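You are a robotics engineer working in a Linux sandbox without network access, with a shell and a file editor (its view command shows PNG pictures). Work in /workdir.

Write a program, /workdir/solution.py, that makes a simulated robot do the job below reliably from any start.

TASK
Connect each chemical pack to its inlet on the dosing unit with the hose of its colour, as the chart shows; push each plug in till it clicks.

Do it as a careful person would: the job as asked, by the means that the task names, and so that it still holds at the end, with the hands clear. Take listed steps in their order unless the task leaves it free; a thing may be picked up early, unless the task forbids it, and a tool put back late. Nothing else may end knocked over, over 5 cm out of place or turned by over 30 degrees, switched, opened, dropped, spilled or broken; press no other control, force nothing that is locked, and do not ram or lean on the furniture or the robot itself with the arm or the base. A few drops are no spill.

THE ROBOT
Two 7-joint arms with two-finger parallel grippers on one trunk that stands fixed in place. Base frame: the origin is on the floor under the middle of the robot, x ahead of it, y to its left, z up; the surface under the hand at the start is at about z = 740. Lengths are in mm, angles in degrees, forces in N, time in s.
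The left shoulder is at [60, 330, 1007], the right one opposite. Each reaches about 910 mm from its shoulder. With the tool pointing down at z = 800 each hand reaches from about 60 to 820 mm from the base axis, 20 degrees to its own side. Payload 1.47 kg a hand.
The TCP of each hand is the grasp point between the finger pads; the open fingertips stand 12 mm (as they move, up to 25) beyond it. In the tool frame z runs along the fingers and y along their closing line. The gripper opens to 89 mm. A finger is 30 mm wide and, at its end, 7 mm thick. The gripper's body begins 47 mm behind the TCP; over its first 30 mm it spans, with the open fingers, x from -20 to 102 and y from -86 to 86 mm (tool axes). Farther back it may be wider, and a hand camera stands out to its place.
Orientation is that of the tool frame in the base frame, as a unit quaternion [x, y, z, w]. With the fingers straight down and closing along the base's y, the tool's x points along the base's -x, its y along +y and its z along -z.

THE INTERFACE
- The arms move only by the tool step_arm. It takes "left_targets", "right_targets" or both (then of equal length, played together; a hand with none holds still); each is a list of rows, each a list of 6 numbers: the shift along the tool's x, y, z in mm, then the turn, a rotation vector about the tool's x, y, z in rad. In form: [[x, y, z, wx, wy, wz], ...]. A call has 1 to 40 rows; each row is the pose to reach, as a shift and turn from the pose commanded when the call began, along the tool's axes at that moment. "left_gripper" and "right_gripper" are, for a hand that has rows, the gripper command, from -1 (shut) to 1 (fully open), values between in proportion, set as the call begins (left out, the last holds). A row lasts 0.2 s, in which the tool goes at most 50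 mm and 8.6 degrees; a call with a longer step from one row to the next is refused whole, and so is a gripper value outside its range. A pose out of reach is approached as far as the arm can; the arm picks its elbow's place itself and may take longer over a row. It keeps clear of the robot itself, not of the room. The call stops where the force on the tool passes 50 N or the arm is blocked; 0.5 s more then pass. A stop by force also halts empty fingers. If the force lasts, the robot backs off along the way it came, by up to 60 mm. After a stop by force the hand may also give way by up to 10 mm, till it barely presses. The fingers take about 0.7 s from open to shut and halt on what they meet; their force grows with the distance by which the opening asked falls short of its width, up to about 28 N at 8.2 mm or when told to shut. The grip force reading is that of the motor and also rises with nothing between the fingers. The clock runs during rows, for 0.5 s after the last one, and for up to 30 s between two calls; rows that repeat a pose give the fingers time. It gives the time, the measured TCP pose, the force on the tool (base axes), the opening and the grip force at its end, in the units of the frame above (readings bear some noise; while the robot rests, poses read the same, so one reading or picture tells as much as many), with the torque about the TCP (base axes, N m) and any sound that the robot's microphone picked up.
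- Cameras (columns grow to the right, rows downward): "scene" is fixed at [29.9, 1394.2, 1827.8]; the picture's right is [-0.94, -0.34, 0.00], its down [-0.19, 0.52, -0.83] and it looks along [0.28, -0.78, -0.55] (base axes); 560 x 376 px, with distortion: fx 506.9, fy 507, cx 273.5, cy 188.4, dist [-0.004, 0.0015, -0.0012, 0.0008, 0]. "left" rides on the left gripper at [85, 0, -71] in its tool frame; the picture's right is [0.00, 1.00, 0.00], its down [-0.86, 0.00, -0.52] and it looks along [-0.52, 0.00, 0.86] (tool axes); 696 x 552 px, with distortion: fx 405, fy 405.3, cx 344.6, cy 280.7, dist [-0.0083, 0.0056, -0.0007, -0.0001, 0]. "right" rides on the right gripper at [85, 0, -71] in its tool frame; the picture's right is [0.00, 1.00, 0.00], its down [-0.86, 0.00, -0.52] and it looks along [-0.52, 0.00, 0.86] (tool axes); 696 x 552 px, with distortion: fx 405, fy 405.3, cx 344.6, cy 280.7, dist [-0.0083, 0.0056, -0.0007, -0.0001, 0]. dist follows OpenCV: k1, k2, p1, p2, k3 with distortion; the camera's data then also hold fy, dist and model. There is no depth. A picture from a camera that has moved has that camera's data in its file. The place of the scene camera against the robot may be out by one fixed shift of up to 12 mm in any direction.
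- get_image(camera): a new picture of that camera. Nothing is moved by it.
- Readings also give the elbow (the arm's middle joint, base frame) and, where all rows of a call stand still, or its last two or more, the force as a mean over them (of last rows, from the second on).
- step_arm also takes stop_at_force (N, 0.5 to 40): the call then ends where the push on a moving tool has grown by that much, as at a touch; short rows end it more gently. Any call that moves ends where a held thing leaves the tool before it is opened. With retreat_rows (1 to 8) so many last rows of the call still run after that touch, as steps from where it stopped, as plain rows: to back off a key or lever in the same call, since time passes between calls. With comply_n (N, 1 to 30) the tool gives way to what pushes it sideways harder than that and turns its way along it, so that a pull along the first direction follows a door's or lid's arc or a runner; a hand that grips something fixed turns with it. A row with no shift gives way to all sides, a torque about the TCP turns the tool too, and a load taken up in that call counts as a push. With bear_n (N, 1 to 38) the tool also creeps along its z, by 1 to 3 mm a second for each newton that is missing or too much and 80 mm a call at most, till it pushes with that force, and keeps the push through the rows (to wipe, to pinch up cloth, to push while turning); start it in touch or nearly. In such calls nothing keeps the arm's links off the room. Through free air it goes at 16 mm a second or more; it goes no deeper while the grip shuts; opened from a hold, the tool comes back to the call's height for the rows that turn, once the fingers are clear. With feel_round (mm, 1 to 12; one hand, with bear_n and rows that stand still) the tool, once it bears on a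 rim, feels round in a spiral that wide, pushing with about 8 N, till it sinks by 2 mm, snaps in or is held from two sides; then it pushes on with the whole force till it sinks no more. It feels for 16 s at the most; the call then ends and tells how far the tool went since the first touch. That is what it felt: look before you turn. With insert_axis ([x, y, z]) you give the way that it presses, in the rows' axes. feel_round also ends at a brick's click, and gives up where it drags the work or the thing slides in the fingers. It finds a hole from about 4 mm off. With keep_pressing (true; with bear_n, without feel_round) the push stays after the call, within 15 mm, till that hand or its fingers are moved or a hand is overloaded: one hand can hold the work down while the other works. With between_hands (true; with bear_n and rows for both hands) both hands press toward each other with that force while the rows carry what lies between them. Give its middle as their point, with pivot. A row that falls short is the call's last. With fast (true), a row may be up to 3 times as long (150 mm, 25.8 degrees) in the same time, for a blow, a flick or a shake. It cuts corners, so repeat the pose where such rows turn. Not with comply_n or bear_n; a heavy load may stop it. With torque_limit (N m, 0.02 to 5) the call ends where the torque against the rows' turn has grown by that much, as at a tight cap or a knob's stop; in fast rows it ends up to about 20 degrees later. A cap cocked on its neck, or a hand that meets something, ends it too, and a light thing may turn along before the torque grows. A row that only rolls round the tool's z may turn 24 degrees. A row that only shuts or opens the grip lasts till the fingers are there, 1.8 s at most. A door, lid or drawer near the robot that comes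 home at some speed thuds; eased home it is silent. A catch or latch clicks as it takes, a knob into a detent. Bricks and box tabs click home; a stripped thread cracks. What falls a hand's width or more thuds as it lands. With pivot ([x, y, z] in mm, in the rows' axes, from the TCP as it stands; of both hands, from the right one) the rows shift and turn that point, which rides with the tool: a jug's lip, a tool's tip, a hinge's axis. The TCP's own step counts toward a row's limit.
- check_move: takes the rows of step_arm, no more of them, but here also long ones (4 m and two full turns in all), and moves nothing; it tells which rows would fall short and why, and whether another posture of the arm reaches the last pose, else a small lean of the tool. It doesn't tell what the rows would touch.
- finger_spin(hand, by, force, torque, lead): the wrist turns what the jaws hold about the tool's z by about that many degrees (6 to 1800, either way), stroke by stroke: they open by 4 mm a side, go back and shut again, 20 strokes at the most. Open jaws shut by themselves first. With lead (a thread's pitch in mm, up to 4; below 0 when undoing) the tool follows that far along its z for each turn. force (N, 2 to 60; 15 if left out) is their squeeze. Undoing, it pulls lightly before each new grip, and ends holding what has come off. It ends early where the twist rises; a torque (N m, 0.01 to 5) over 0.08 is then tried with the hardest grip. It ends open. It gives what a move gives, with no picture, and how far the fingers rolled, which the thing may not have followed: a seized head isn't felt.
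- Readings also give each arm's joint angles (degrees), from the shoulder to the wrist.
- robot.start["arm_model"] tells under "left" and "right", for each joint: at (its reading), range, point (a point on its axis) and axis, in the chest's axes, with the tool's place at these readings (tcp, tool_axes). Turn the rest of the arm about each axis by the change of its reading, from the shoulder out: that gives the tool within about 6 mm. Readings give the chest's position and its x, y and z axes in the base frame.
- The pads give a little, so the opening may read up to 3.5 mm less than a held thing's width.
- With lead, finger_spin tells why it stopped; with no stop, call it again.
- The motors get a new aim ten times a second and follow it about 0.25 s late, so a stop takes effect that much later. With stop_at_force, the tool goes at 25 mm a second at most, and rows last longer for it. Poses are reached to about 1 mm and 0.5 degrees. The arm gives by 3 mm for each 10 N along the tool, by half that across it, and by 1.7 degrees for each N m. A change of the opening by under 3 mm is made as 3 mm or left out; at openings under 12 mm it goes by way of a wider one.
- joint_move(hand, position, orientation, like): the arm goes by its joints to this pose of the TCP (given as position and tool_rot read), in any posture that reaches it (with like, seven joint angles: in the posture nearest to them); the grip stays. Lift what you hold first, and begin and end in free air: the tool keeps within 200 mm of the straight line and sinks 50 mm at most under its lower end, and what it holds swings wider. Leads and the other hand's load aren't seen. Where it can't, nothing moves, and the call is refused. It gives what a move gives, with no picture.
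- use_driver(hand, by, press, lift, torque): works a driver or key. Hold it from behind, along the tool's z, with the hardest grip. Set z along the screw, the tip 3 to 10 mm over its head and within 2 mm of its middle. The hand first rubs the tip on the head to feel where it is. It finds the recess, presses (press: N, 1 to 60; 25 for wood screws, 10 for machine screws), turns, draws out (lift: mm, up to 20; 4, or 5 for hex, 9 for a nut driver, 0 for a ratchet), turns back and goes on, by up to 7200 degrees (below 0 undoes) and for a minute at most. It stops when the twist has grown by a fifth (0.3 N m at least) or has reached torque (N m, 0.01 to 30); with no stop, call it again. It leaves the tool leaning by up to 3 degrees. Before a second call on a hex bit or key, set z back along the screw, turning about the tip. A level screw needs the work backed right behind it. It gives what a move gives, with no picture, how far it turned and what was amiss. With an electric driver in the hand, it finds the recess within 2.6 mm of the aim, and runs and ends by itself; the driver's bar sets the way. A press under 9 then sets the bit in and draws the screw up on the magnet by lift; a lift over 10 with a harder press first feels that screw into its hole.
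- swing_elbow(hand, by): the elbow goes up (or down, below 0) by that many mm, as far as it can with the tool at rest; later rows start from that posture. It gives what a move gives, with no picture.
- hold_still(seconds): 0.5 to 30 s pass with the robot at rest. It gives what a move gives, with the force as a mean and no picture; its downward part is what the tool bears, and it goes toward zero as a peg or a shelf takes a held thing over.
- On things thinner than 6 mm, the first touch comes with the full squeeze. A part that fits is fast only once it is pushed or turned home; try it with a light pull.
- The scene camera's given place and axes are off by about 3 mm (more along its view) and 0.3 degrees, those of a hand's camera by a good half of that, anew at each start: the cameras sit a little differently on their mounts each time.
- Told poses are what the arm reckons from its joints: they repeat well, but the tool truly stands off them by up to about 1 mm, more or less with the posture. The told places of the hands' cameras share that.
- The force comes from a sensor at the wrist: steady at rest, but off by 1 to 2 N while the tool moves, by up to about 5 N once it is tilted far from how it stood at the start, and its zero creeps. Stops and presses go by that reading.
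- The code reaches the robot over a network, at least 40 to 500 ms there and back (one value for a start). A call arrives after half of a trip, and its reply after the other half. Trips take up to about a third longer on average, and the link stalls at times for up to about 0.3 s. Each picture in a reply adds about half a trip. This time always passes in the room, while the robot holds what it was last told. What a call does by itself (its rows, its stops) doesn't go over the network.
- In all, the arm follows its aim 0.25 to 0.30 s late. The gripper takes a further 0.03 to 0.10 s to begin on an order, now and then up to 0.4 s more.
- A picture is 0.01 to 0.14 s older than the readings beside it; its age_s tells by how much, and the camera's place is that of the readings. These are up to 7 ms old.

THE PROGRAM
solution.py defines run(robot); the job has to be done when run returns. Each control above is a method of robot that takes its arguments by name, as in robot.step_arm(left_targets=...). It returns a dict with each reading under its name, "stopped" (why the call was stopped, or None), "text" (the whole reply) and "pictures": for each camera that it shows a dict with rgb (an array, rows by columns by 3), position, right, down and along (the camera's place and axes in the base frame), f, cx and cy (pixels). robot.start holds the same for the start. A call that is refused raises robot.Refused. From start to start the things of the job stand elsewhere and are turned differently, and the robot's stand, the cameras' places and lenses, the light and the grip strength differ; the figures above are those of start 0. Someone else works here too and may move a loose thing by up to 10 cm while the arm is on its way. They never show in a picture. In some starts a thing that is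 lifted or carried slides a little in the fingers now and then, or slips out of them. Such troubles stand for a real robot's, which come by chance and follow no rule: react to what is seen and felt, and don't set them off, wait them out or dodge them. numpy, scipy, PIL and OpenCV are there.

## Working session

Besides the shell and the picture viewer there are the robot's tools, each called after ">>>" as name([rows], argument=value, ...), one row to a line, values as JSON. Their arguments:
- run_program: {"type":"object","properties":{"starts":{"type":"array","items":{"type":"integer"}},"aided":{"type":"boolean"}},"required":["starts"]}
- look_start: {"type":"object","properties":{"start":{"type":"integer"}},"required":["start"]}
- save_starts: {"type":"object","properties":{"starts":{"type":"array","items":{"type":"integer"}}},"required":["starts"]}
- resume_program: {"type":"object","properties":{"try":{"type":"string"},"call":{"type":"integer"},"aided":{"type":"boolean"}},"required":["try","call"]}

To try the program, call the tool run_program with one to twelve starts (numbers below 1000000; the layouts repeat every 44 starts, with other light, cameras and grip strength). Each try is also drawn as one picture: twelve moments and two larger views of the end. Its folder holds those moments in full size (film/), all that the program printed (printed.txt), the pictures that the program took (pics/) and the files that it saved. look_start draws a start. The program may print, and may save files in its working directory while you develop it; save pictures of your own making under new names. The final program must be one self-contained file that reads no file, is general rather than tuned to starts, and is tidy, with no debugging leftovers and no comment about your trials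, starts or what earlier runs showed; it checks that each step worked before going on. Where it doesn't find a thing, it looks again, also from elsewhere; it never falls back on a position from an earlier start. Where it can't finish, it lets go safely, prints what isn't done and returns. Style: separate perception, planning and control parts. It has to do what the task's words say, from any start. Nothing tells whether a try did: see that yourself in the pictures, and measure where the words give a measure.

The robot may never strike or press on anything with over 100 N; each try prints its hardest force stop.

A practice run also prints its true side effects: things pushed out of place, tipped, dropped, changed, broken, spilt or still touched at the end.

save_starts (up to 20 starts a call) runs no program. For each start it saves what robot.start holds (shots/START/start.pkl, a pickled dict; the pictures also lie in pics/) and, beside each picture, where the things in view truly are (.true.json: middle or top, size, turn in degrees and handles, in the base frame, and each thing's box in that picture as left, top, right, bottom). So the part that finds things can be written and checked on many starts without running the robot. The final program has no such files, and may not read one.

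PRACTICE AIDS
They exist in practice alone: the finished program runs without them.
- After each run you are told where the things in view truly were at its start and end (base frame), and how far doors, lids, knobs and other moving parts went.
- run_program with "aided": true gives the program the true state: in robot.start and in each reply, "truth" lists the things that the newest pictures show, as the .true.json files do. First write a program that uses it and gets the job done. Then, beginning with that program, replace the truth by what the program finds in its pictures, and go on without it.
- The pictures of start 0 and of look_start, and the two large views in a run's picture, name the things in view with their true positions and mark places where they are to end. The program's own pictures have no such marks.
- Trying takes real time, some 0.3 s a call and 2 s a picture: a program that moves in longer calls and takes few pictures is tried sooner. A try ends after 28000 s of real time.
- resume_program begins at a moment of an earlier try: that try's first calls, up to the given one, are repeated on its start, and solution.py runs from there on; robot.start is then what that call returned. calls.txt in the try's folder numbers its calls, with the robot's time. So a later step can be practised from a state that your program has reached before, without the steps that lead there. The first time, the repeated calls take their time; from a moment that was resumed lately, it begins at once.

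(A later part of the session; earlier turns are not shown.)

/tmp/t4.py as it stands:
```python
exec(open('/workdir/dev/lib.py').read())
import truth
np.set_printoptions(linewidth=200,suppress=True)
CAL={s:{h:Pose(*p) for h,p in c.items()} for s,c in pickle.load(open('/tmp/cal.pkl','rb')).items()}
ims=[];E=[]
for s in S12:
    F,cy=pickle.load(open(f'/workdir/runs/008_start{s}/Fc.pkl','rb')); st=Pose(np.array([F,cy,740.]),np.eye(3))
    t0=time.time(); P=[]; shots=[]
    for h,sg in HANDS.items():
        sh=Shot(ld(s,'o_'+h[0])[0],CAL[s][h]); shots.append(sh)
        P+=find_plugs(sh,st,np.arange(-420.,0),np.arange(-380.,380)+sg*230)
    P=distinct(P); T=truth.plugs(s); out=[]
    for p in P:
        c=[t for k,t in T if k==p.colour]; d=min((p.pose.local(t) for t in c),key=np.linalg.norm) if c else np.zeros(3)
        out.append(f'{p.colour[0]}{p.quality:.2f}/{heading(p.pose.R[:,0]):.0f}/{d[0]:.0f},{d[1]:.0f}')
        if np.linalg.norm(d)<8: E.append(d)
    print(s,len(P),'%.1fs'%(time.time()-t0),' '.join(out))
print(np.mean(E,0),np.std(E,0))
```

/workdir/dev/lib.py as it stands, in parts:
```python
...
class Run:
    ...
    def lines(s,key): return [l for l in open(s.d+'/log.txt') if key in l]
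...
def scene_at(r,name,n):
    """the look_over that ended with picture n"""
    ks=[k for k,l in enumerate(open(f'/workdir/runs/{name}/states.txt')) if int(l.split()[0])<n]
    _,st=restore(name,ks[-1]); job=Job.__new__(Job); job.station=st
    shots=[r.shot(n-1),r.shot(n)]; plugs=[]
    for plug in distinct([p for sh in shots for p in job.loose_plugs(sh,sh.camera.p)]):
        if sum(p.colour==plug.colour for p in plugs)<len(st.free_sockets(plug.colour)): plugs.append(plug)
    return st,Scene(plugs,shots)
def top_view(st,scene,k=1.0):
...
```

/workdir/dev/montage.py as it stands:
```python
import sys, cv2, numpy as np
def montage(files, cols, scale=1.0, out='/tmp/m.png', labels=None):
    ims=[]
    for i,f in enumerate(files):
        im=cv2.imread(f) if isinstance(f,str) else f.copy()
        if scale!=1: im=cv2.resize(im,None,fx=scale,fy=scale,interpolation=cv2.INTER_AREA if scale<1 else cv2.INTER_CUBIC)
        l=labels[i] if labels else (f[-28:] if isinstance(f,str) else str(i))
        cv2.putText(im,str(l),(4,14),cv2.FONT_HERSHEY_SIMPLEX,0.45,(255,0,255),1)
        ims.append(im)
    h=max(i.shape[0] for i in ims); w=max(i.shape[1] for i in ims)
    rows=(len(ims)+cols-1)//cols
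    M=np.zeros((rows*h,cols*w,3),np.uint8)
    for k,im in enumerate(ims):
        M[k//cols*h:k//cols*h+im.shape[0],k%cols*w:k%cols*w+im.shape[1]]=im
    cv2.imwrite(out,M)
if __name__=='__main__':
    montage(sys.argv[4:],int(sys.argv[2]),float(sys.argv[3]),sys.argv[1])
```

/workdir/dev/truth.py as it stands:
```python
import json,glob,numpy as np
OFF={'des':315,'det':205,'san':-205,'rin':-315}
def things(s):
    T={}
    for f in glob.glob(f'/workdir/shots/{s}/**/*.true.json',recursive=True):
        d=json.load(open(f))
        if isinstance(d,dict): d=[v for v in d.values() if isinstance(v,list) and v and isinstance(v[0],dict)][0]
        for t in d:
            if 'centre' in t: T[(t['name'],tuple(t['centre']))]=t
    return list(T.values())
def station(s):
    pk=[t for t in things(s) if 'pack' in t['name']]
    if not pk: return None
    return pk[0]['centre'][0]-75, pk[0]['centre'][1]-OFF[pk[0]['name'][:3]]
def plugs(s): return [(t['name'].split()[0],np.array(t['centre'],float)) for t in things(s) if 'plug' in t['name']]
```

```bash
cd /workdir && cat src/d_control.py; sed -n 1,250p src/e_job.py
```

```text
# ======================================================================================
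# Control
# ======================================================================================

class Arms:
    """Moves, readings and pictures; aims are the poses that the hands were last told to take."""

    def __init__(self, robot):
        self.robot = robot
        self.now = dict(robot.start)
        self.aims = {hand: self.pose(hand) for hand in HANDS}
        self.asked = {hand: self.opening(hand) for hand in HANDS}
        self.camera_errors = dict.fromkeys(HANDS)
        self.clicks = 0

    def call(self, control, **arguments):
        try:
            reply = getattr(self.robot, control)(**arguments)
        except self.robot.Refused as refusal:
            raise Trouble(f"{control} was refused: {refusal}") from None
        self.clicks += any(word in str(reply.get("heard")) for word in ("snap", "click"))
        self.now.update(reply)
        return reply

    def pose(self, hand):
        return Pose(np.array(self.now[hand + "_position"], float), Rotation.from_quat(self.now[hand + "_tool_rot"]).as_matrix())

    def force(self, hand):
        return np.array(self.now[hand + "_wrist_force"], float)

    def opening(self, hand):
        return float(self.now[hand + "_opening"])

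    def joints(self, hand):
        return np.array(self.now[hand + "_joint angles"], float)

    def holds(self, hand, width):
        """Whether the fingers are shut on something of about this width."""
        return self.asked[hand] == 0.0 and width - 3.2 < self.opening(hand) < width + 1.8

    def picture(self, hand):
        return self.call("get_image", camera=hand)["pictures"][hand]

    def look(self, hand):
        return Shot(self.picture(hand), self.camera_errors[hand])

    def rows(self, paths, step):
        """The waypoints of the hands, filled in to rows that are short enough."""
        rows = [{hand: self.aims[hand] for hand in paths}]
        for k in range(max(map(len, paths.values()))):
            starts, goals = rows[-1], {hand: path[min(k, len(path) - 1)] for hand, path in paths.items()}
            count = max(int(np.ceil((np.array([starts[hand].gap(goals[hand]) for hand in paths]) / [step, 8.0]).max())), 1)
            rows += [{hand: starts[hand].towards(goals[hand], n / count) for hand in paths} for n in range(1, count + 1)]
        return rows

    def play(self, paths, openings=None, step=45.0, **options):
        """Lead the hands through their waypoints together; False if a force, a block or a slip stopped them."""
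        rows, openings = self.rows(paths, step), openings or {}
        self.asked.update(openings)
        for first in range(0, len(rows) - 1, 20):
            some = rows[first or 1:first + 21]
            arguments = {f"{hand}_gripper": 2.0 * opening / FULL_OPENING - 1.0 for hand, opening in openings.items()}
            for hand in paths:
                if self.aims[hand].gap(rows[first][hand])[0] > 6.0:
                    raise Trouble(f"the {hand} arm fell short")
                steps = [self.aims[hand].inverse() @ row[hand] for row in some]
                arguments[hand + "_targets"] = [[*map(float, s.p), *map(float, Rotation.from_matrix(s.R).as_rotvec())] for s in steps]
            stopped = self.call("step_arm", **arguments, **options)["stopped"]
            for hand in paths:
                distance, angle = some[-1][hand].gap(self.pose(hand))
                arrived = not stopped and distance < 1.6 and angle < 1.2
                self.aims[hand] = some[-1][hand].towards(self.pose(hand), 0.35 if arrived else 1.0)
            if stopped:
                return False
        return True

    def travel(self, paths, openings=None, **options):
        """Play a move through free air and see that it arrived."""
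        if not self.play(paths, openings, **options):
            raise Trouble("a move through the air was stopped")
        for hand, path in paths.items():
            distance, angle = self.pose(hand).gap(path[-1])
            if distance > 6.0 or angle > 3.0:
                raise Trouble(f"the {hand} arm fell short")

    def nudge(self, hand, by, **options):
        """Shift the aim of a hand that may be pressing on something."""
        return self.play({hand: [self.aims[hand].shifted(by)] * 2}, **options)

    def grip(self, hand, opening):
        self.play({hand: [self.aims[hand]] * 3}, {hand: opening})

    def repose(self, hand, goal, like):
        """Go to a pose by the joints, into the posture nearest to the given one."""
        self.call("joint_move", hand=hand, position=[float(v) for v in goal.p], like=[float(v) for v in like],
                  orientation=[float(v) for v in Rotation.from_matrix(goal.R).as_quat()])
        self.aims[hand] = self.pose(hand)

    def descend(self, hand, goal):
        """Go to a pose among things, gently at the end; return how far short of it a touch stopped the hand."""
        start = self.aims[hand]
        near = goal.towards(start, min(8.0 / max(start.gap(goal)[0], 1e-6), 1.0))
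        if self.play({hand: [near]}, step=5.0, stop_at_force=4.0) and self.play({hand: [goal]}, step=1.4, stop_at_force=3.0):
            return 0.0
        return self.pose(hand).gap(goal)[0]

    def feel_round(self, hand, axis):
        """Feel round with the tip of a held plug till it sinks into the hole."""
        self.play({hand: [self.aims[hand]] * 2}, bear_n=9.0, feel_round=5.0,
                  insert_axis=[float(v) for v in axis @ self.pose(hand).R])

    def push(self, hand, goal, axis, tip, free, most):
        """Push along an axis in small steps, till it clicks, the tool is level with the goal or the push is too hard.

        The tool gives way sideways and is kept to the goal's axes by turning it about the tip;
        free is the force reading out of touch. Returns whether it clicked.
        """
        clicks = self.clicks
        for _ in range(20):
            tool, aim, load = self.pose(hand), self.aims[hand], self.force(hand) - free
            push = -load @ axis
            if self.clicks > clicks or push > most or (goal.p - tool.p) @ axis < 0.0:
                break
            step = 2.2 * axis + np.clip(0.12 * (load + push * axis), -0.8, 0.8) + (0.3 * UP if push > 4.0 else 0.0)
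            axes = aim.R @ tool.R.T @ tool.towards(goal, 0.6).R
            if not self.play({hand: [Pose(aim.apply(tip) + step - axes @ tip, axes)] * 2}):
                break
        return self.clicks > clicks

    def unload(self, hand, free):
        for _ in range(4):
            load = self.force(hand) - free
            if np.linalg.norm(load) < 3.5:
                return
            self.nudge(hand, 0.3 * load)


# ======================================================================================
# The job
# ======================================================================================

MOST_STEPS = 40
SNAG = 12.0         # the pull at which a carried hose is taken to be caught on something
LOOSE = 5.0         # a plug that stands out so far has come out of its catch


@dataclass
class Hold:
    """A plug in a hand: its socket, its pose in the tool frame, and where it was picked up."""
    hand: str
    socket: Socket
    held: Pose
    origin: Pose
    free: np.ndarray = None     # the force reading just before its tip touched

    def tool(self, plug_pose):
        return plug_pose @ self.held.inverse()

    def before(self, back, drop=0.0):
        """The tool pose that has the tip so far before the socket's mouth and below it."""
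        return self.tool(self.socket.pose.slid([-back, 0.0, -drop] - TIP))


def between_pads(held):
    """A plug's pose in the tool frame, as the flat pads have to hold it."""
    along = unit(held.R[:, 0] * [1, 0, 1])
    return Pose(held.p * [1, 0, 1], np.column_stack([along, [0, 1, 0], np.cross(along, [0, 1, 0])]))


class Job:
    def __init__(self, robot):
        self.arms = Arms(robot)
        self.postures = {hand: self.arms.joints(hand) for hand in HANDS}
        self.station = self.planner = self.scene = None
        self.holds = {}

    # ----------------------------------------------------------------------- moving about

    def routes(self, goals, starts=None, openings=None):
        widths = {hand: round(max(self.arms.opening(hand), (openings or {}).get(hand, 0.0))) for hand in goals}
        return routes(starts or self.arms.aims, goals, self.station, widths)

    def move(self, goals, opening=None, **options):
        """Take hands through the air to their goals."""
        openings = {} if opening is None else dict.fromkeys(goals, opening)
        self.arms.travel(self.routes(goals, openings=openings), openings, **options)

    def take_turn(self, hand, goal, opening=None):
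        """Bring one hand to a pose, with the other out of its way."""
        idle = next(other for other in HANDS if other != hand)
        if idle not in self.holds and HANDS[hand] * (goal.p - self.arms.pose(idle).p)[1] < 400.0:
            self.rise(idle)
            if self.arms.pose(idle).gap(parking(idle))[0] > 20.0:
                self.move({idle: parking(idle)})
        self.move({hand: goal}, opening)

    def rise(self, *hands):
        """Go up over everything on the table."""
        goals = {hand: Pose(np.r_[tool.p[:2], TABLE + 290.0], tool.R)
                 for hand, tool in self.arms.aims.items() if hand in hands and tool.p[2] < TABLE + 260.0}
        if self.station:
            goals = {hand: self.station.backed_off(goal, FULL_OPENING, 30.0) for hand, goal in goals.items()}
        if goals:
            self.arms.play(self.routes(goals))

    def unwind(self, hand):
        """Bring an arm back into the posture that it began in."""
        self.rise(hand)
        home = Pose(np.array([350.0, 230.0 * HANDS[hand], 1120.0]), tool_axes(0.0, 0.0))
        self.arms.repose(hand, home, self.postures[hand])

    # ----------------------------------------------------------------------- the survey

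    def find_packs(self):
        """Find the packs' sockets, and on the way how each hand's camera sits."""
        pictures = {hand: [self.arms.now["pictures"][hand]] for hand in HANDS}
        tools = {hand: self.arms.pose(hand) for hand in HANDS}
        views = [(330, 150, 1000, 24), (340, 290, 980, 24), (300, 220, 1060, 15), (330, 370, 1000, 28), (380, 130, 1040, 12)]
        for count, (x, y, z, tilt) in enumerate(views, 1):
            self.move({hand: Pose(np.array([x, side * y, z], float), tool_axes(side * max(y - 250, 0) / 4, tilt))
                       for hand, side in HANDS.items()}, FULL_OPENING)
            for hand in HANDS:
                pictures[hand].append(self.arms.picture(hand))
            if count < 2:
                continue
            for hand in HANDS:
                self.arms.camera_errors[hand] = camera_error([Shot(p) for p in pictures[hand]], tools[hand])
            packs = locate_packs([Shot(p, self.arms.camera_errors[hand]) for hand in HANDS for p in pictures[hand][1:]])
            if len(packs) == len(COLOURS) and (all(self.arms.camera_errors.values()) or count == len(views)):
                return packs
        raise Trouble("the packs were not all found")

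    def survey(self):
        """Find all sockets, and from the chart the inlet of each colour."""
        packs = self.find_packs()
        frame = station_frame(packs.values())
        self.station = Station(frame, [Socket(colour, "pack", Pose(p, frame.R)) for colour, p in packs.items()])
        out = np.abs(frame.local(list(packs.values()))[:, 1]).mean()
        shots = []
        for side_step in (30.0, -80.0):
            self.move({hand: self.station.pose(110.0, side * (out + side_step), 105.0, 30.0, side * 10.0) for hand, side in HANDS.items()})
            shots += [self.arms.look(hand) for hand in HANDS]
        for colour, point in packs.items():
            near = [shot for shot in shots if abs(frame.local(shot.camera.p)[1] - frame.local(point)[1]) < 200.0]
            found = locate_socket(near, Pose(point, frame.R), PACK_DISC_R)
            packs[colour] = point if found is None else found
        frame = station_frame(packs.values())
        self.station = Station(frame, [Socket(colour, "pack", Pose(p, frame.R)) for colour, p in packs.items()])
        shots = []
        for attempt, (back, side, height) in enumerate(((115.0, 50.0, 100.0), (150.0, 30.0, 115.0), (90.0, 70.0, 95.0))):
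            for sign in (1.0, -1.0):
                self.take_turn("left", self.station.pose(back, sign * side, height, 32.0))
                shots.append(self.arms.look("left"))
            self.rise("left")
            self.take_turn("left", self.station.pose(120.0 - 20.0 * attempt, 15.0 * attempt, 380.0 - 15.0 * attempt, 52.0))
            chart = chart_numbers(self.arms.look("left"), frame)
            inlets = [Pose(p, frame.R) for p in locate_inlets(shots, frame, packs)]
            match = read_chart(chart, [inlet_number(shots, inlet) for inlet in inlets])
            if match:
                self.station.sockets += [Socket(colour, "inlet", inlets[index]) for colour, index in match.items()]
                self.planner = Planner(self.station)
                return
        raise Trouble("the chart could not be matched to the inlets")

    # ----------------------------------------------------------------------- looking at the table

    def loose_plugs(self, shot, middle, reach=400.0):
        """The plugs that a picture shows on the table round a point."""
        seats = [s for s in self.station.sockets if s.state != "empty"]

        def seated(plug):
            return any(np.linalg.norm(shot.project(s.seat.p) - shot.project(plug.pose.p)) * shot.pixel_size(s.seat.p) < 16.0
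                       for s in seats if s.colour == plug.colour)

        colours = [colour for colour in COLOURS if self.station.free_sockets(colour)]
        plugs = find_plugs(shot, *table_span(self.station.frame, middle, reach, reach), colours)
        return [plug for plug in plugs if self.station.back(plug.pose.p) < TABLE_DEPTH - 2.0 and not seated(plug)]

    def look_over(self, again):
        """See the whole table from above; each time that it is asked again, from elsewhere."""
        back, side = ((130.0, 230.0), (150.0, 340.0), (100.0, 160.0))[again % 3]
        self.rise(*HANDS)
        for hand in HANDS:
            if np.abs(self.arms.joints(hand) - self.postures[hand])[[0, 2]].max() > 45.0:
                self.unwind(hand)
        self.move({hand: self.station.pose(back, sign * side, 330.0, -15.0, sign * 8.0) for hand, sign in HANDS.items()}, FULL_OPENING)
        shots, plugs = [self.arms.look(hand) for hand in HANDS], []
        for plug in distinct([plug for shot in shots for plug in self.loose_plugs(shot, shot.camera.p)]):
            if sum(p.colour == plug.colour for p in plugs) < len(self.station.free_sockets(plug.colour)):
                plugs.append(plug)
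        return Scene(plugs, shots)

    def look_down(self, grasp, height, aside):
        """A picture from over what a grasp is to take, and so far aside from the station."""
        over = Pose(grasp.thing.p + height * UP, tool_axes(tool_angles(grasp.tool.R)[0], -12.0)).slid([-25.0, 0.0, 0.0])
        self.take_turn(grasp.hand, self.station.backed_off(over.shifted(-aside * self.station.frame.R[:, 0]), 30, 15.0), grasp.opening)
        shot = self.arms.look(grasp.hand)
        return Scene(self.loose_plugs(shot, grasp.thing.p, 140.0), [shot])

    def inspect_plug(self, grasp):
        """Look at a plug from close by, in two views; return the grasp that suits it as it lies now."""
        hand, end, colour = grasp.hand, grasp.end, grasp.end.socket.colour
        options = plugging_grasps if grasp.kind == "plug" else shifting_grasps
        for height, aside in ((125.0, 30.0), (150.0, 55.0)):
            scene = self.look_down(grasp, height, aside)
            plug = min((p for p in scene.plugs if p.colour == colour), key=lambda p: p.pose.gap(grasp.thing)[0], default=None)
            if plug is None:
                continue
            if plug.pose.gap(grasp.thing)[0] > 25.0 or plug.pose.R[:, 0] @ grasp.thing.R[:, 0] < 0.75:
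                raise Moved()
            end.plug = plug
            grasp = self.planner.best(g for g in options(self.station, scene, end) if g.hand == hand) or grasp
            self.move({hand: grasp.hover})
            scene.shots.append(self.arms.look(hand))
            fitted = lying_plug(scene.shots, plug)
            if fitted.quality > 0.5:
                plug.pose = fitted.pose
                grasp = self.planner.best(g for g in options(self.station, scene, end) if g.hand == hand)
                if grasp is None:
                    end.socket.misses += 1
                    raise Trouble(f"the {colour} plug is hemmed in")
                return grasp
        raise Trouble(f"the {colour} plug was not made out")

    def inspect_hose(self, grasp):
        """Look at a hose from close by; return the grasp that suits it as it lies now."""
        colour, along = grasp.end.socket.colour, grasp.thing.R[:, 0]
        scene = self.look_down(grasp, 110.0, 0.0)
        stretches = hose_stretches(scene.shots[0], *table_span(self.station.frame, grasp.thing.p, 70.0, 70.0), colour)
        stretches = [(leading(s, along), grasp.beyond - grasp.thing.local(s.p)[0]) for s in stretches if s.gap(grasp.thing)[0] < 40.0]
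        found = self.planner.best(g for g in dragging_grasps(self.station, scene, grasp.end, stretches) if g.hand == grasp.hand)
        if found is None:
            raise Trouble(f"the {colour} hose cannot be pinched there")
        return found

    # ----------------------------------------------------------------------- taking hold and letting go

    def take(self, grasp):
        """Come down round a plug or a hose and shut the fingers on it."""
        hand = grasp.hand
        self.move({hand: grasp.hover}, grasp.opening)
        short = self.arms.descend(hand, grasp.tool)
        if short > 2.5:
            raise Trouble("the fingers came down on something")
        if short > 0.0:
            self.arms.nudge(hand, 0.7 * UP)
        self.arms.grip(hand, 0.0)
        if not self.arms.holds(hand, grasp.width):
            raise Trouble(f"the fingers shut to {self.arms.opening(hand):.1f} mm, not on {grasp.width:.0f}")

    def let_go(self, hand):
        self.arms.grip(hand, 28.0)
        self.arms.play({hand: [self.arms.aims[hand].slid([0.0, 0.0, -HOVER])]}, step=12.0)
        self.holds.pop(hand, None)

    def lay_down(self, hand):
        """Set whatever a hand holds on the table under it, and draw back."""
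        tool = self.arms.aims[hand]
        if self.arms.asked[hand] == 0.0 and self.arms.opening(hand) > 3.0 and lowest_point(tool, 18) > 4.0:
            self.arms.descend(hand, tool.shifted((2.0 - lowest_point(tool, 18)) * UP))
        if self.arms.asked[hand] == 0.0 or lowest_point(self.arms.aims[hand], 18) < 50.0:
            self.let_go(hand)

    def relocate(self, grasp):
        """Move an end of a hose to where its plug can be taken for plugging."""
        grasp = self.inspect_hose(grasp) if grasp.kind == "drag" else self.inspect_plug(grasp)
        hand, end = grasp.hand, grasp.end
        places = self.planner.places(self.scene, end, grasp)
        place = next((p for p in places if grasp.strain_to(p) < 15.0 and self.station.clearance(grasp.tool_for(p), 24) > 5.0), None)
        if place is None:
            raise Trouble(f"there is no room to lay the {end.socket.colour} plug down")
        self.take(grasp)
        down = grasp.tool_for(place)
        up, over = self.arms.aims[hand].slid([0.0, 0.0, -28.0]), down.shifted(max(28.0, 0.5 * grasp.beyond) * UP)
        raised = Pose(np.r_[up.towards(over, min(grasp.beyond / 900.0, 0.4)).p[:2], max(over.p[2], up.p[2])], up.R)
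        self.arms.travel({hand: [up, raised] + self.routes({hand: over}, {hand: raised})[hand]}, stop_at_force=SNAG)
        self.arms.descend(hand, down)
        self.let_go(hand)
        end.socket.misses = 0

    # ----------------------------------------------------------------------- connecting a hose

    def pick_up(self, grasp):
        try:
            grasp = self.inspect_plug(grasp)
```

```bash
cd /workdir && sed -n 251,505p src/e_job.py; cat dev/debug.py; cat dev/lib.py dev/ed.py
```

```text
            self.take(grasp)
        except Trouble:
            grasp.end.socket.misses += 1
            raise
        held = between_pads(self.arms.pose(grasp.hand).inverse() @ grasp.thing)
        self.holds[grasp.hand] = Hold(grasp.hand, grasp.end.socket, held, grasp.thing)

    def carry(self, goals):
        """Take the held plugs over these poses, with a little slack in their hose."""
        stops = {hand: [hold.tool(pose) for pose in carry_stops(self.station, self.arms.aims[hand] @ hold.held, goals[hand], 24.0 / len(goals))]
                 for hand, hold in self.holds.items()}
        paths = {hand: poses[:1] for hand, poses in stops.items()}
        for k in (1, 2):
            legs = self.routes({hand: poses[k] for hand, poses in stops.items()}, {hand: poses[k - 1] for hand, poses in stops.items()})
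            paths = {hand: path + legs[hand] for hand, path in paths.items()}
        self.arms.travel(paths, stop_at_force=SNAG)

    def check_holds(self):
        for hold in self.holds.values():
            if hold.socket.state == "empty" and not self.arms.holds(hold.hand, 2 * BARREL_R):
                raise Trouble(f"the {hold.socket.colour} plug slipped from the {hold.hand} hand")

    def sight(self, hold):
        """From in front of a socket, see how the plug sits in the fingers and where the hole is."""
        hand, socket = hold.hand, hold.socket
        for back, drop, search in ((60.0, 10.0, 9.0), (80.0, 14.0, 16.0), (48.0, 15.0, 16.0)):
            self.move({hand: hold.before(back, drop)}, stop_at_force=SNAG)
            self.check_holds()
            shot, tool = self.arms.look(hand), self.arms.pose(hand)
            plug, hole = held_plug(shot, socket.colour, tool @ hold.held), find_socket(shot, socket.pose, socket.radius, search)
            if plug is not None and hole is not None:
                socket.pose, hold.held = Pose(hole, socket.pose.R), between_pads(tool.inverse() @ plug)
                if self.station.clearance(hold.before(-SPIGOT), 18) < -4.0 or tool_angles(hold.before(0.0).R)[1] > 45.0:
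                    raise Trouble(f"the {socket.colour} plug has slid too far in the fingers")
                return
        raise Trouble(f"the {socket.colour} plug and its {socket.kind} were not made out together")

    def depth(self, hold):
        """How far the tip of a held plug is in its socket."""
        return float(hold.socket.pose.local((self.arms.pose(hold.hand) @ hold.held).apply(TIP))[0])

    def push(self, hold, depth, most):
        """Push a held plug so deep into its socket, with at most this force; return whether it got there or clicked."""
        if self.arms.push(hold.hand, hold.before(-depth), hold.socket.pose.R[:, 0], hold.held.apply(TIP), hold.free, most):
            hold.socket.state = "clicked"
        return hold.socket.state == "clicked" or self.depth(hold) > depth - 0.5

    def withdraw(self, hold):
        """Draw a held plug out of its socket and back from it."""
        hold.socket.state = "empty"
        self.arms.travel({hold.hand: [self.arms.aims[hold.hand].shifted(-(self.depth(hold) + 45.0) * hold.socket.pose.R[:, 0])]},
                         step=4.0, stop_at_force=25.0)

    def enter(self, hold):
        """Put the tip of a held plug so far into its socket that it stays there."""
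        hand, socket = hold.hand, hold.socket
        for attempt in range(3):
            if attempt:
                self.withdraw(hold)
                self.sight(hold)
            self.arms.travel({hand: [hold.before(15.0), hold.before(3.0)]}, stop_at_force=SNAG)
            self.check_holds()
            hold.free = self.arms.force(hand)
            self.arms.play({hand: [hold.before(-7.0)]}, step=1.5, stop_at_force=6.0)
            if not self.push(hold, 7.0, 14.0):
                self.arms.unload(hand, hold.free)
                self.arms.feel_round(hand, socket.pose.R[:, 0])
                if not self.push(hold, 7.0, 16.0):
                    continue
            if socket.state == "empty":
                socket.state = "entered"
            return
        raise Trouble(f"the {socket.colour} plug did not go into its {socket.kind}")

    def press_home(self, hold):
        """Push a plug that has entered its socket till it clicks, and let go of it."""
        if hold.socket.state != "clicked" and self.arms.holds(hold.hand, 2 * BARREL_R):
            others = Station(self.station.frame, [s if s is not hold.socket else Socket(s.colour, s.kind, s.pose) for s in self.station.sockets])
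            self.push(hold, SPIGOT + min(others.clearance(hold.before(-SPIGOT), 18), 3.0), 30.0)
        self.arms.unload(hold.hand, hold.free)
        self.let_go(hold.hand)

    def connect(self):
        """Carry the held plugs to their sockets, enter them all, and only then push them home.

        If one slips from its hand the other is still plugged, so that the hose cannot fall off the table.
        """
        try:
            holds = list(self.holds.values())
            self.carry({hold.hand: hold.socket.pose.slid([-70.0, 0.0, 0.0] - TIP) for hold in holds})
            self.move({hold.hand: hold.before(60.0, 10.0) for hold in holds}, stop_at_force=SNAG)
            for step in (self.sight, self.enter, self.press_home):
                for hold in holds:
                    step(hold)
        except Trouble:
            kept = [hold for hold in self.holds.values() if self.arms.holds(hold.hand, 2 * BARREL_R)]
            if len(kept) != 1 or len(self.holds) != 2:
                raise
            self.connect_alone(kept[0])

    def connect_alone(self, hold):
        """Go on with one plug after the other was lost."""
        idle = next(hand for hand in HANDS if hand != hold.hand)
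        print(f"The {hold.socket.colour} plug slipped from the {idle} hand.")
        self.let_go(idle)
        self.rise(idle)
        self.move({idle: parking(idle)})
        if hold.socket.state == "empty":
            if self.arms.pose(hold.hand).gap(hold.before(0.0))[0] < 30.0:
                self.withdraw(hold)
            self.sight(hold)
            self.enter(hold)
        self.press_home(hold)

    def bring_back(self):
        """Take the held plugs away from the sockets, to where their hose lies quietly on the table."""
        for hold in self.holds.values():
            if self.depth(hold) > -44.0 and self.arms.pose(hold.hand).gap(hold.before(0.0))[0] < 50.0:
                self.withdraw(hold)
        if all((self.arms.pose(hand) @ hold.held).gap(hold.origin)[0] < 10.0 for hand, hold in self.holds.items()):
            return
        goals = {hand: hold.origin.slid([-12.0, 0.0, 0.0]) for hand, hold in self.holds.items()}
        if len(goals) == 1:
            (hand, hold), = self.holds.items()
            end = End(hold.socket, None, None, laid_out(self.station, hold.socket))
            goals[hand] = next(self.planner.places(self.scene, end), hold.origin)
        for hold in self.holds.values():
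            hold.held = plugging_tool(hold.origin).inverse() @ hold.origin
        self.carry(goals)

    # ----------------------------------------------------------------------- checking

    def check_socket(self, socket):
        """How far the plug in a socket stands out, seen from close by; None if it does not show.

        A socket is noted as empty only where it was in plain view.
        """
        hand, bare = self.station.hand_for(socket), 0
        for aside, up in ((0.0, 70.0), (25.0, 60.0), (-25.0, 45.0)):
            self.take_turn(hand, self.station.backed_off(plugging_tool(socket.seat).shifted([0.0, aside, up]), 28, 15.0), 28.0)
            shot = self.arms.look(hand)
            out = plug_standoff(shot, socket.colour, socket.seat)
            if out is not None:
                return out
            bare += find_socket(shot, socket.pose, socket.radius, 6.0) is not None
        if bare > 1:
            socket.state = "empty"
        return None

    def press_again(self, socket):
        """Take a fresh hold of a plug that is in its socket but has not clicked, and push."""
        hand, out = self.station.hand_for(socket), self.check_socket(socket)
        if out is None:
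            return
        tool = plugging_tool(socket.seat.slid([-max(out, 0.0) - 2.0, 0.0, 0.0]))
        self.move({hand: tool.slid([0.0, 0.0, -HOVER])})
        if self.arms.descend(hand, tool) > 2.5:
            raise Trouble("the fingers came down on something")
        free = self.arms.force(hand)
        self.arms.grip(hand, 0.0)
        self.holds[hand] = Hold(hand, socket, tool.inverse() @ socket.seat.slid([-out, 0.0, 0.0]), socket.seat, free)
        self.press_home(self.holds[hand])

    def check_all(self):
        """Look along the station and note every plug that has come out again."""
        for hand, side in HANDS.items():
            own, doubtful = [s for s in self.station.sockets if side * self.station.y(s) > 0], []
            for kind in ("pack", "inlet"):
                group = [s for s in own if s.kind == kind]
                middle = np.mean([self.station.y(s) for s in group])
                self.take_turn(hand, self.station.pose(75.0, middle, 165.0, 8.0, side * 8.0), FULL_OPENING)
                shot = self.arms.look(hand)
                doubtful += [s for s in group if (out := plug_standoff(shot, s.colour, s.seat)) is None or out > LOOSE]
            self.rise(hand)
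            for socket in doubtful:
                if (self.check_socket(socket) or 0.0) > LOOSE:
                    socket.state = "entered"
                self.rise(*HANDS)

    # ----------------------------------------------------------------------- the whole job

    def next_step(self, again):
        """Do one step towards the end; False if none was found."""
        for socket in self.station.sockets:
            if socket.state == "entered" and socket.presses < 3:
                socket.presses += 1
                self.press_again(socket)
                return True
        self.scene = self.look_over(again)
        grasps = self.planner.next_grasps(self.scene)
        if grasps and grasps[0].kind != "plug":
            self.planner.moves += grasps
            self.relocate(grasps[0])
        elif grasps:
            for grasp in grasps:
                self.pick_up(grasp)
            self.connect()
        return bool(grasps)

    def make_safe(self):
        """Lay down what the hands hold, and take them clear of everything."""
        for hand, hold in list(self.holds.items()):
            if hold.socket.state == "clicked" or not self.arms.holds(hand, 2 * BARREL_R):
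                with suppress(Trouble):
                    self.let_go(hand)
        with suppress(Trouble):
            self.rise(*(hand for hand in HANDS if self.holds and hand not in self.holds))
            if self.holds:
                self.bring_back()
        for hand in HANDS:
            with suppress(Trouble):
                self.lay_down(hand)
        self.holds.clear()
        with suppress(Trouble):
            self.rise(*HANDS)

    def done(self):
        return self.planner is not None and all(socket.state == "clicked" for socket in self.station.sockets)

    def work(self):
        self.survey()
        idle = 0
        for _ in range(MOST_STEPS):
            try:
                if self.done():
                    self.check_all()
                    if self.done():
                        return
                idle = 0 if self.next_step(idle) else idle + 1
                if idle > 3:
                    return
            except Moved:
                self.make_safe()
            except Trouble as trouble:
                print("Trying anew:", trouble)
                self.make_safe()
                if "fell short" in str(trouble):
                    for hand in HANDS:
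                        with suppress(Trouble):
                            self.unwind(hand)


def run(robot):
    job = Job(robot)
    try:
        job.work()
    except Trouble as trouble:
        print("Stopped:", trouble)
    job.make_safe()
    if job.done():
        print("All four hoses are connected; all eight plugs clicked.")
    elif job.planner is None:
        print("Not done: no hose is connected.")
    else:
        print("Not done:", ", ".join(f"the {s.colour} hose at its {s.kind}" for s in job.station.sockets if s.state != "clicked"))


# ---- development hooks (not in the final program)
import pickle as _pk, time as _time, traceback as _tb, os as _os
MOST_STEPS = 20
_LOG = open("log.txt", "w"); _T0 = _time.time(); _STATE = {"n": 0}
def _fmt(v):
    if isinstance(v, Pose): return "P(%s|%s)" % (" ".join("%.1f" % x for x in v.p), " ".join("%.1f" % x for x in (tool_angles(v.R) if v.R[2, 2] < 0 else Rotation.from_matrix(v.R).as_euler("ZYX", degrees=True))))
    if isinstance(v, Plug): return "Plug(%s %s q%.2f)" % (v.colour, _fmt(v.pose), v.quality)
    if isinstance(v, Grasp): return "Grasp(%s %s %s %s c%.1f b%.0f)" % (v.kind, v.end.socket.colour, v.hand, _fmt(v.tool), v.cost, v.beyond)
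    if isinstance(v, Hold): return "Hold(%s %s %s)" % (v.hand, _fmt(v.socket), _fmt(v.held))
    if isinstance(v, End): return "%s" % v.socket.colour[0]
    if isinstance(v, Socket): return "%s-%s@%s:%s" % (v.colour, v.kind, _fmt(v.pose.p), v.state)
    if isinstance(v, Scene): return "Scene(%s)" % " ".join("%s:%.0f,%.0f/%.0f" % (p.colour[0], p.pose.p[0], p.pose.p[1], heading(p.pose.R[:, 0])) for p in v.plugs)
    if isinstance(v, np.ndarray): return "[" + " ".join("%.1f" % x for x in v.ravel()[:8]) + "]"
    if isinstance(v, float): return "%.2f" % v
    if isinstance(v, (list, tuple)): return "(" + ", ".join(_fmt(x) for x in v[:9]) + ")"
    if isinstance(v, dict): return "{" + ", ".join("%s:%s" % (k, _fmt(x)) for k, x in v.items()) + "}"
    if isinstance(v, (Job, Arms, Shot, Station, Planner)): return ""
    return str(v)
def _log(*a):
    _LOG.write("#%d %s\n" % (_STATE["n"], " ".join(_fmt(x) for x in a))); _LOG.flush()
def _wrap(owner, name, args=True, result=True):
    f = owner[name] if isinstance(owner, dict) else getattr(owner, name)
    def g(*a, **k):
        if args: _log(">", name, [x for x in a if not isinstance(x, (Job, Arms, Scene, Shot, Station, Planner))])
        r = f(*a, **k)
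        if result: _log("<", name, r)
        return r
    if isinstance(owner, dict): owner[name] = g
    else: setattr(owner, name, g)
for _n in ("look_over", "inspect_plug", "inspect_hose", "check_socket", "find_packs"): _wrap(Job, _n, args=False)
_wrap(Planner, "next_grasps", args=False)
_cg = costs_of_going_first
def costs_of_going_first(station, scene, hoses):
    r = _cg(station, scene, hoses); _log("order", " ".join("%s%.0f[%s]" % (e[0].socket.colour[0], c, "".join(n[0] for n in lying_on(station, scene, e[0]))) for e, c in zip(hoses, r))); return r
_ps = plug_standoff
def plug_standoff(shot, colour, seat):
    r = _ps(shot, colour, seat); _log("standoff", shot.tag, colour, r); return r
for _n in ("connect", "connect_alone", "press_again", "check_all", "unwind", "enter", "press_home", "withdraw", "bring_back", "make_safe"): _wrap(Job, _n, result=False)
_wrap(Arms, "descend", args=False); _wrap(Arms, "feel_round", result=False)
for _n in ("read_chart", "camera_error"): _wrap(globals(), _n, args=False)
_push = Job.push
def _push2(self, hold, depth, most):
    r = _push(self, hold, depth, most); _log("< push", hold.socket.state, "depth", self.depth(hold), "F", self.arms.force(hold.hand) - hold.free); return r
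Job.push = _push2
_fit = fit_plug
def fit_plug(shots, colour, guess, spread, **k):
    r = _fit(shots, colour, guess, spread, **k)
    if spread is not ROUGHLY_FLAT:
        _log("fit", "table", [s.tag for s in shots], r, "delta", guess.inverse() @ r.pose)
    return r
_hp = held_plug
def held_plug(shot, colour, guess):
    r = _hp(shot, colour, guess); _log("held", shot.tag, colour, None if r is None else guess.inverse() @ r); return r
_fs = find_socket
def find_socket(shot, face, radius, search):
    r = _fs(shot, face, radius, search)
    if search > 8: _log("hole", shot.tag, None if r is None else r - face.p)
    return r
_init = Shot.__init__
def _shot_init(self, picture, error=None):
    _init(self, picture, error); self.tag = picture.get("tag", -1)
Shot.__init__ = _shot_init
_tinit = Trouble.__init__
def _trouble(self, *a):
    _tinit(self, *a); _log("TROUBLE", *a)
Trouble.__init__ = _trouble
Moved.__init__ = lambda self: _log("MOVED")
_call = Arms.call
def _traced(self, control, **a):
    r = _call(self, control, **a); _STATE["n"] += 1
    if control == "get_image":
        p = r["pictures"][a["camera"]]; p["tag"] = _STATE["n"]
        cv2.imwrite("p%03d.png" % _STATE["n"], p["rgb"][..., ::-1])
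    else:
        for h in HANDS:
            if h + "_targets" in a or a.get("hand") == h:
                _log("   .", h[0], len(a.get(h + "_targets", [])), self.pose(h), "F", self.force(h), "o%.1f" % self.opening(h), "J", " ".join("%.0f" % j for j in self.joints(h)), "t%.0f/%.0f" % (r["t"], _time.time() - _T0), r["stopped"] or "", r.get("heard") or "")
        if r.get("heard") and r["heard"] != "snap": _log("HEARD", r["heard"])
    with open("replies.pkl", "ab") as f:
        _pk.dump((control, a, {k: ({c: {q: w for q, w in p.items() if q != "rgb"} for c, p in v.items()} if k == "pictures" else v) for k, v in r.items()}), f)
    return r
Arms.call = _traced
def _dump(job):
    P = lambda p: None if p is None else (p.p.tolist(), p.R.tolist())
    return dict(frame=P(job.station.frame), sockets=[(s.colour, s.kind, P(s.pose), s.state) for s in job.station.sockets],
                errors={h: P(e) for h, e in job.arms.camera_errors.items()}, postures={h: j.tolist() for h, j in job.postures.items()})
_next = Job.next_step
def _next2(self, again):
    open("states.txt", "a").write("%d %r\n" % (_STATE["n"], _dump(self)))
    return _next(self, again)
Job.next_step = _next2
_survey = Job.survey
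def _survey2(self):
    d = globals().get("RESUME")
    if not d: return _survey(self)
    P = lambda p: Pose(np.array(p[0]), np.array(p[1]))
    self.station = Station(P(d["frame"]), [Socket(c, k, P(p), st) for c, k, p, st in d["sockets"]]); self.planner = Planner(self.station)
    self.arms.camera_errors = {h: P(e) for h, e in d["errors"].items()}; self.postures = {h: np.array(j) for h, j in d["postures"].items()}
Job.survey = _survey2
_run = run
def run(robot):
    _pk.dump(robot.start, open("start.pkl", "wb"))
    try: _run(robot)
    except Exception:
        _log(_tb.format_exc()); print(_tb.format_exc()[-700:])
    _log("END"); print("calls", _STATE["n"], "real %.0f s" % (_time.time() - _T0))
import sys, glob, pickle, json, time
sys.path.insert(0,'/workdir/dev')
for _f in sorted(glob.glob('/workdir/src/*.py')): exec(compile(open(_f).read(),_f,'exec'))
from montage import montage
S12=[0,1,2,5,6,7,9,15,20,21,26,28]
def tool_of(r,h): return Pose(np.array(r[h+'_position'],float),Rotation.from_quat(r[h+'_tool_rot']).as_matrix())
def ld(s,n): return pickle.load(open(f'/workdir/runs/008_start{s}/{n}.pkl','rb'))
def calib(s):
    out={}
    for h in HANDS:
        ps=[ld(s,f'{n}_{h[0]}') for n in('w','n0','n1','o')]
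        out[h]=camera_error([Shot(p[0]) for p in ps],tool_of(ps[0][1],h))
    return out
def draw_fit(shot,plug,half=None,out=280,show='rgb'):
    c=shot.project(plug.pose.p); size=shot.pixel_size(plug.pose.p); half=half or 34/size; k=out/(2*half)
    M=np.array([[k,0,-k*(c[0]-half)],[0,k,-k*(c[1]-half)]])
    src=shot.rgb[...,::-1] if show=='rgb' else cv2.cvtColor((shot.colours[plug.colour]*255).astype(np.uint8),cv2.COLOR_GRAY2BGR)
    im=cv2.warpAffine(np.ascontiguousarray(src),M,(out,out),flags=cv2.INTER_CUBIC)
    if show=='rgb': im=np.clip(255*(im/255.)**0.75,0,255).astype(np.uint8)
    pts,_=plug_outline(shot,plug.pose)
    extra=[[x,y,0] for x,y in((29,3.75),(29,-3.75),(-23,3.6),(-23,-3.6))]
    for uv in shot.project(plug.pose.apply(np.vstack([pts,extra]))): cv2.circle(im,tuple(np.round((M@np.r_[uv,1])*4).astype(int).tolist()),4,(255,0,255),-1,shift=2)
    return im
class Run:
    def __init__(s,name):
        s.d='/workdir/runs/'+name; s.R=[None]
        with open(s.d+'/replies.pkl','rb') as f:
            while True:
                try: s.R.append(pickle.load(f))
                except EOFError: break
        s.start=pickle.load(open(s.d+'/start.pkl','rb'))
        s.err={}
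        for h in HANDS:
            ns=[n for n in range(1,7) if s.R[n][0]=='get_image' and s.R[n][1]['camera']==h]
            s.err[h]=camera_error([Shot(s.start['pictures'][h])]+[Shot(s.pic(n)) for n in ns],tool_of(s.start,h))
    def hand(s,n): return s.R[n][1]['camera']
    def pic(s,n):
        p=dict(s.R[n][2]['pictures'][s.hand(n)]); p['rgb']=cv2.imread(s.d+'/p%03d.png'%n)[...,::-1].copy(); return p
    def shot(s,n): return Shot(s.pic(n),s.err[s.hand(n)])
    def tool(s,n,h=None):
        h=h or s.hand(n)
        while h+'_position' not in s.R[n][2]: n-=1
        return tool_of(s.R[n][2],h)
    def lines(s,key): return [l for l in open(s.d+'/log.txt') if key in l]
NOMINAL=plugging_tool(Pose(np.zeros(3),np.eye(3))).inverse()
def restore(name,k):
    lines=open(f'/workdir/runs/{name}/states.txt').read().splitlines(); n,d=lines[k].split(' ',1); d=eval(d)
    P=lambda p: Pose(np.array(p[0]),np.array(p[1]))
    return int(n),Station(P(d['frame']),[Socket(c,kk,P(p),st) for c,kk,p,st in d['sockets']])
def scene_at(r,name,n):
    """the look_over that ended with picture n"""
    ks=[k for k,l in enumerate(open(f'/workdir/runs/{name}/states.txt')) if int(l.split()[0])<n]
    _,st=restore(name,ks[-1]); job=Job.__new__(Job); job.station=st
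    shots=[r.shot(n-1),r.shot(n)]; plugs=[]
    for plug in distinct([p for sh in shots for p in job.loose_plugs(sh,sh.camera.p)]):
        if sum(p.colour==plug.colour for p in plugs)<len(st.free_sockets(plug.colour)): plugs.append(plug)
    return st,Scene(plugs,shots)
def top_view(st,scene,k=1.0):
    xs,ys=np.arange(10,-340,-1/k),np.arange(640,-640,-1/k)
    pts=st.frame.apply(grid(xs,ys,[HOSE_R])); out=[]
    for sh in scene.shots:
        uv=sh.project(pts).astype(np.float32); out.append(cv2.remap(np.ascontiguousarray(sh.rgb[...,::-1]),uv[...,0],uv[...,1],cv2.INTER_LINEAR))
    im=np.where((ys>0)[None,:,None],out[0],out[-1]).copy()
    px=lambda p:(int((640-st.frame.local(p)[1])*k),int((10-st.frame.local(p)[0])*k))
    return im,px
import re
def sub(path, old, new, count=1):
    s=open(path).read()
    assert s.count(old)>=1, (path, old[:60])
    open(path,'w').write(s.replace(old,new,count))
def between(path, start, end, new):
    s=open(path).read()
    i=s.index(start); j=s.index(end,i) if end else len(s)
    open(path,'w').write(s[:i]+new+s[j:])
B,C,E='src/b_perception.py','src/c_planning.py','src/e_job.py'

# ---- perception
```

```bash
cd /workdir && ls runs | tr '\n' ' '; cat dev/seq.py; cat dev/hl.sh; ls shots | tr '\n' ' '; cat dev/t4.py
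```

```text
003_start5 004_start3 005_start3 006_start3 007_start3 008_start0 008_start1 008_start15 008_start2 008_start20 008_start21 008_start26 008_start28 008_start5 008_start6 008_start7 008_start9 009_start6 009_start9 010_start0 010_start2 010_start6 010_start9 011_start1 011_start15 011_start2 011_start21 011_start28 011_start5 011_start6 011_start9 exec(open('/workdir/dev/lib.py').read())
import re
name=sys.argv[1]; a=int(sys.argv[2]) if len(sys.argv)>2 else 0; cnt=int(sys.argv[3]) if len(sys.argv)>3 else 10
r=Run(name); _,st=restore(name,0); ims=[]
L=open(r.d+'/log.txt').read().splitlines()
for l in [l for l in L if '< look_over' in l][a:a+cnt]:
    n=int(l.split()[0][1:]); sc=Scene([],[r.shot(n-1),r.shot(n)]); im,px=top_view(st,sc)
    g=[x for x in L if x.startswith('#%d < next_grasps'%n)]
    txt=''
    for m in re.finditer(r'Grasp\((\w+) (\w+) (\w+) P\(([-\d.]+) ([-\d.]+)',g[0] if g else ''):
        cv2.circle(im,px(np.array([float(m[4]),float(m[5]),750.])),22,(255,0,255),3); txt=m[1]+' '+m[2]
    o=[x.split('order')[1] for x in L if x.startswith('#%d order'%n)]
    cv2.putText(im,'%d %s %s'%(n,txt,o[0] if o else ''),(5,340),0,1.0,(255,255,255),2)
    ims.append(cv2.resize(im,None,fx=.55,fy=.55,interpolation=cv2.INTER_AREA))
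if len(ims)%2: ims.append(ims[0]*0)
cv2.imwrite('/workdir/dev/m.png',np.vstack([np.hstack(ims[i:i+2]) for i in range(0,len(ims),2)]))
#!/bin/bash
# hl.sh run [from to]: terse log
awk -v a=${2:-0} -v b=${3:-99999} '{n=substr($1,2)+0; if(n>=a&&n<=b) print}' /workdir/runs/$1/log.txt | grep -v '  \. \|fit table\|descend 0.00\|hoses_in_order\|> enter\|> press_home\|> connect\|camera_error\|find_packs\|read_chart\|< inspect_plug\|fit socket' | sed 's/Grasp//g; s/\.[0-9]\([ |)]\)/\1/g' | cut -c1-${4:-170}
0 1 10 11 12 13 14 15 16 17 18 19 2 20 21 22 23 24 25 26 27 28 29 3 4 5 6 7 8 9 exec(open('/workdir/dev/lib.py').read())
ims=[]
for name,n in (('010_start0',24),('010_start2',24),('010_start2',194),('010_start2',251),('010_start6',24),('010_start6',58),('010_start9',24),('010_start9',229)):
    r=Run(name); st,sc=scene_at(r,name,n); pl=Planner(st); t=time.time(); gs=pl.next_grasps(sc); t1=time.time()-t
    im,px=top_view(st,sc)
    hoses=[e for c in COLOURS if (e:=loose_ends(st,sc,c))]
    txt=' '.join('%s%.0f[%s]'%(e[0].socket.colour[0],c,''.join(x[0] for x in lying_on(st,sc,e[0]))) for e,c in zip(hoses,costs_of_going_first(st,sc,hoses)))
    for ends in hoses:
        for e in ends:
            g=pl.grasp_for(sc,e)
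            if g is None: txt+=' NONE'+e.socket.colour; continue
            if g.kind!='plug':
                p=next((p for p in pl.places(sc,e,g) if g.strain_to(p)<15 and st.clearance(g.tool_for(p),24)>5),None)
                cv2.circle(im,px(g.thing.p),12,(0,0,0),2)
                if p: cv2.arrowedLine(im,px(e.plug.pose.p),px(p.p),(255,0,255),2); cv2.line(im,px(p.apply([-25,0,0])),px(p.apply([25,0,0])),(0,0,0),2)
    for g in gs: cv2.circle(im,px(g.thing.p),20,(0,0,255),2)
    print(name,n,txt,[(g.kind,g.end.socket.colour,g.hand) for g in gs],'%.1f s, %.1f'%(t1,time.time()-t))
    ims.append(cv2.resize(im,None,fx=.58,fy=.58,interpolation=cv2.INTER_AREA))
cv2.imwrite('/workdir/dev/m.png',np.vstack([np.hstack(ims[i:i+2]) for i in range(0,8,2)]))
```

```bash
cd /workdir && cat > dev/t5.py <<'EOF'
exec(open('/workdir/dev/lib.py').read())
ims=[]
for s in map(int,sys.argv[1:]):
    name='011_start%d'%s
    r=Run(name); n=int(r.lines('< look_over')[0].split()[0][1:]); st,sc=scene_at(r,name,n)
    im,px=top_view(st,sc,1.5)
    im=np.clip(255*(im/255.)**0.8,0,255).astype(np.uint8)
    ims.append(im[:460,300:1620])
cv2.imwrite('/workdir/dev/m.png',np.vstack(ims))
EOF
python3 dev/t5.py 1 5 21
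```

```text
(no output)
```

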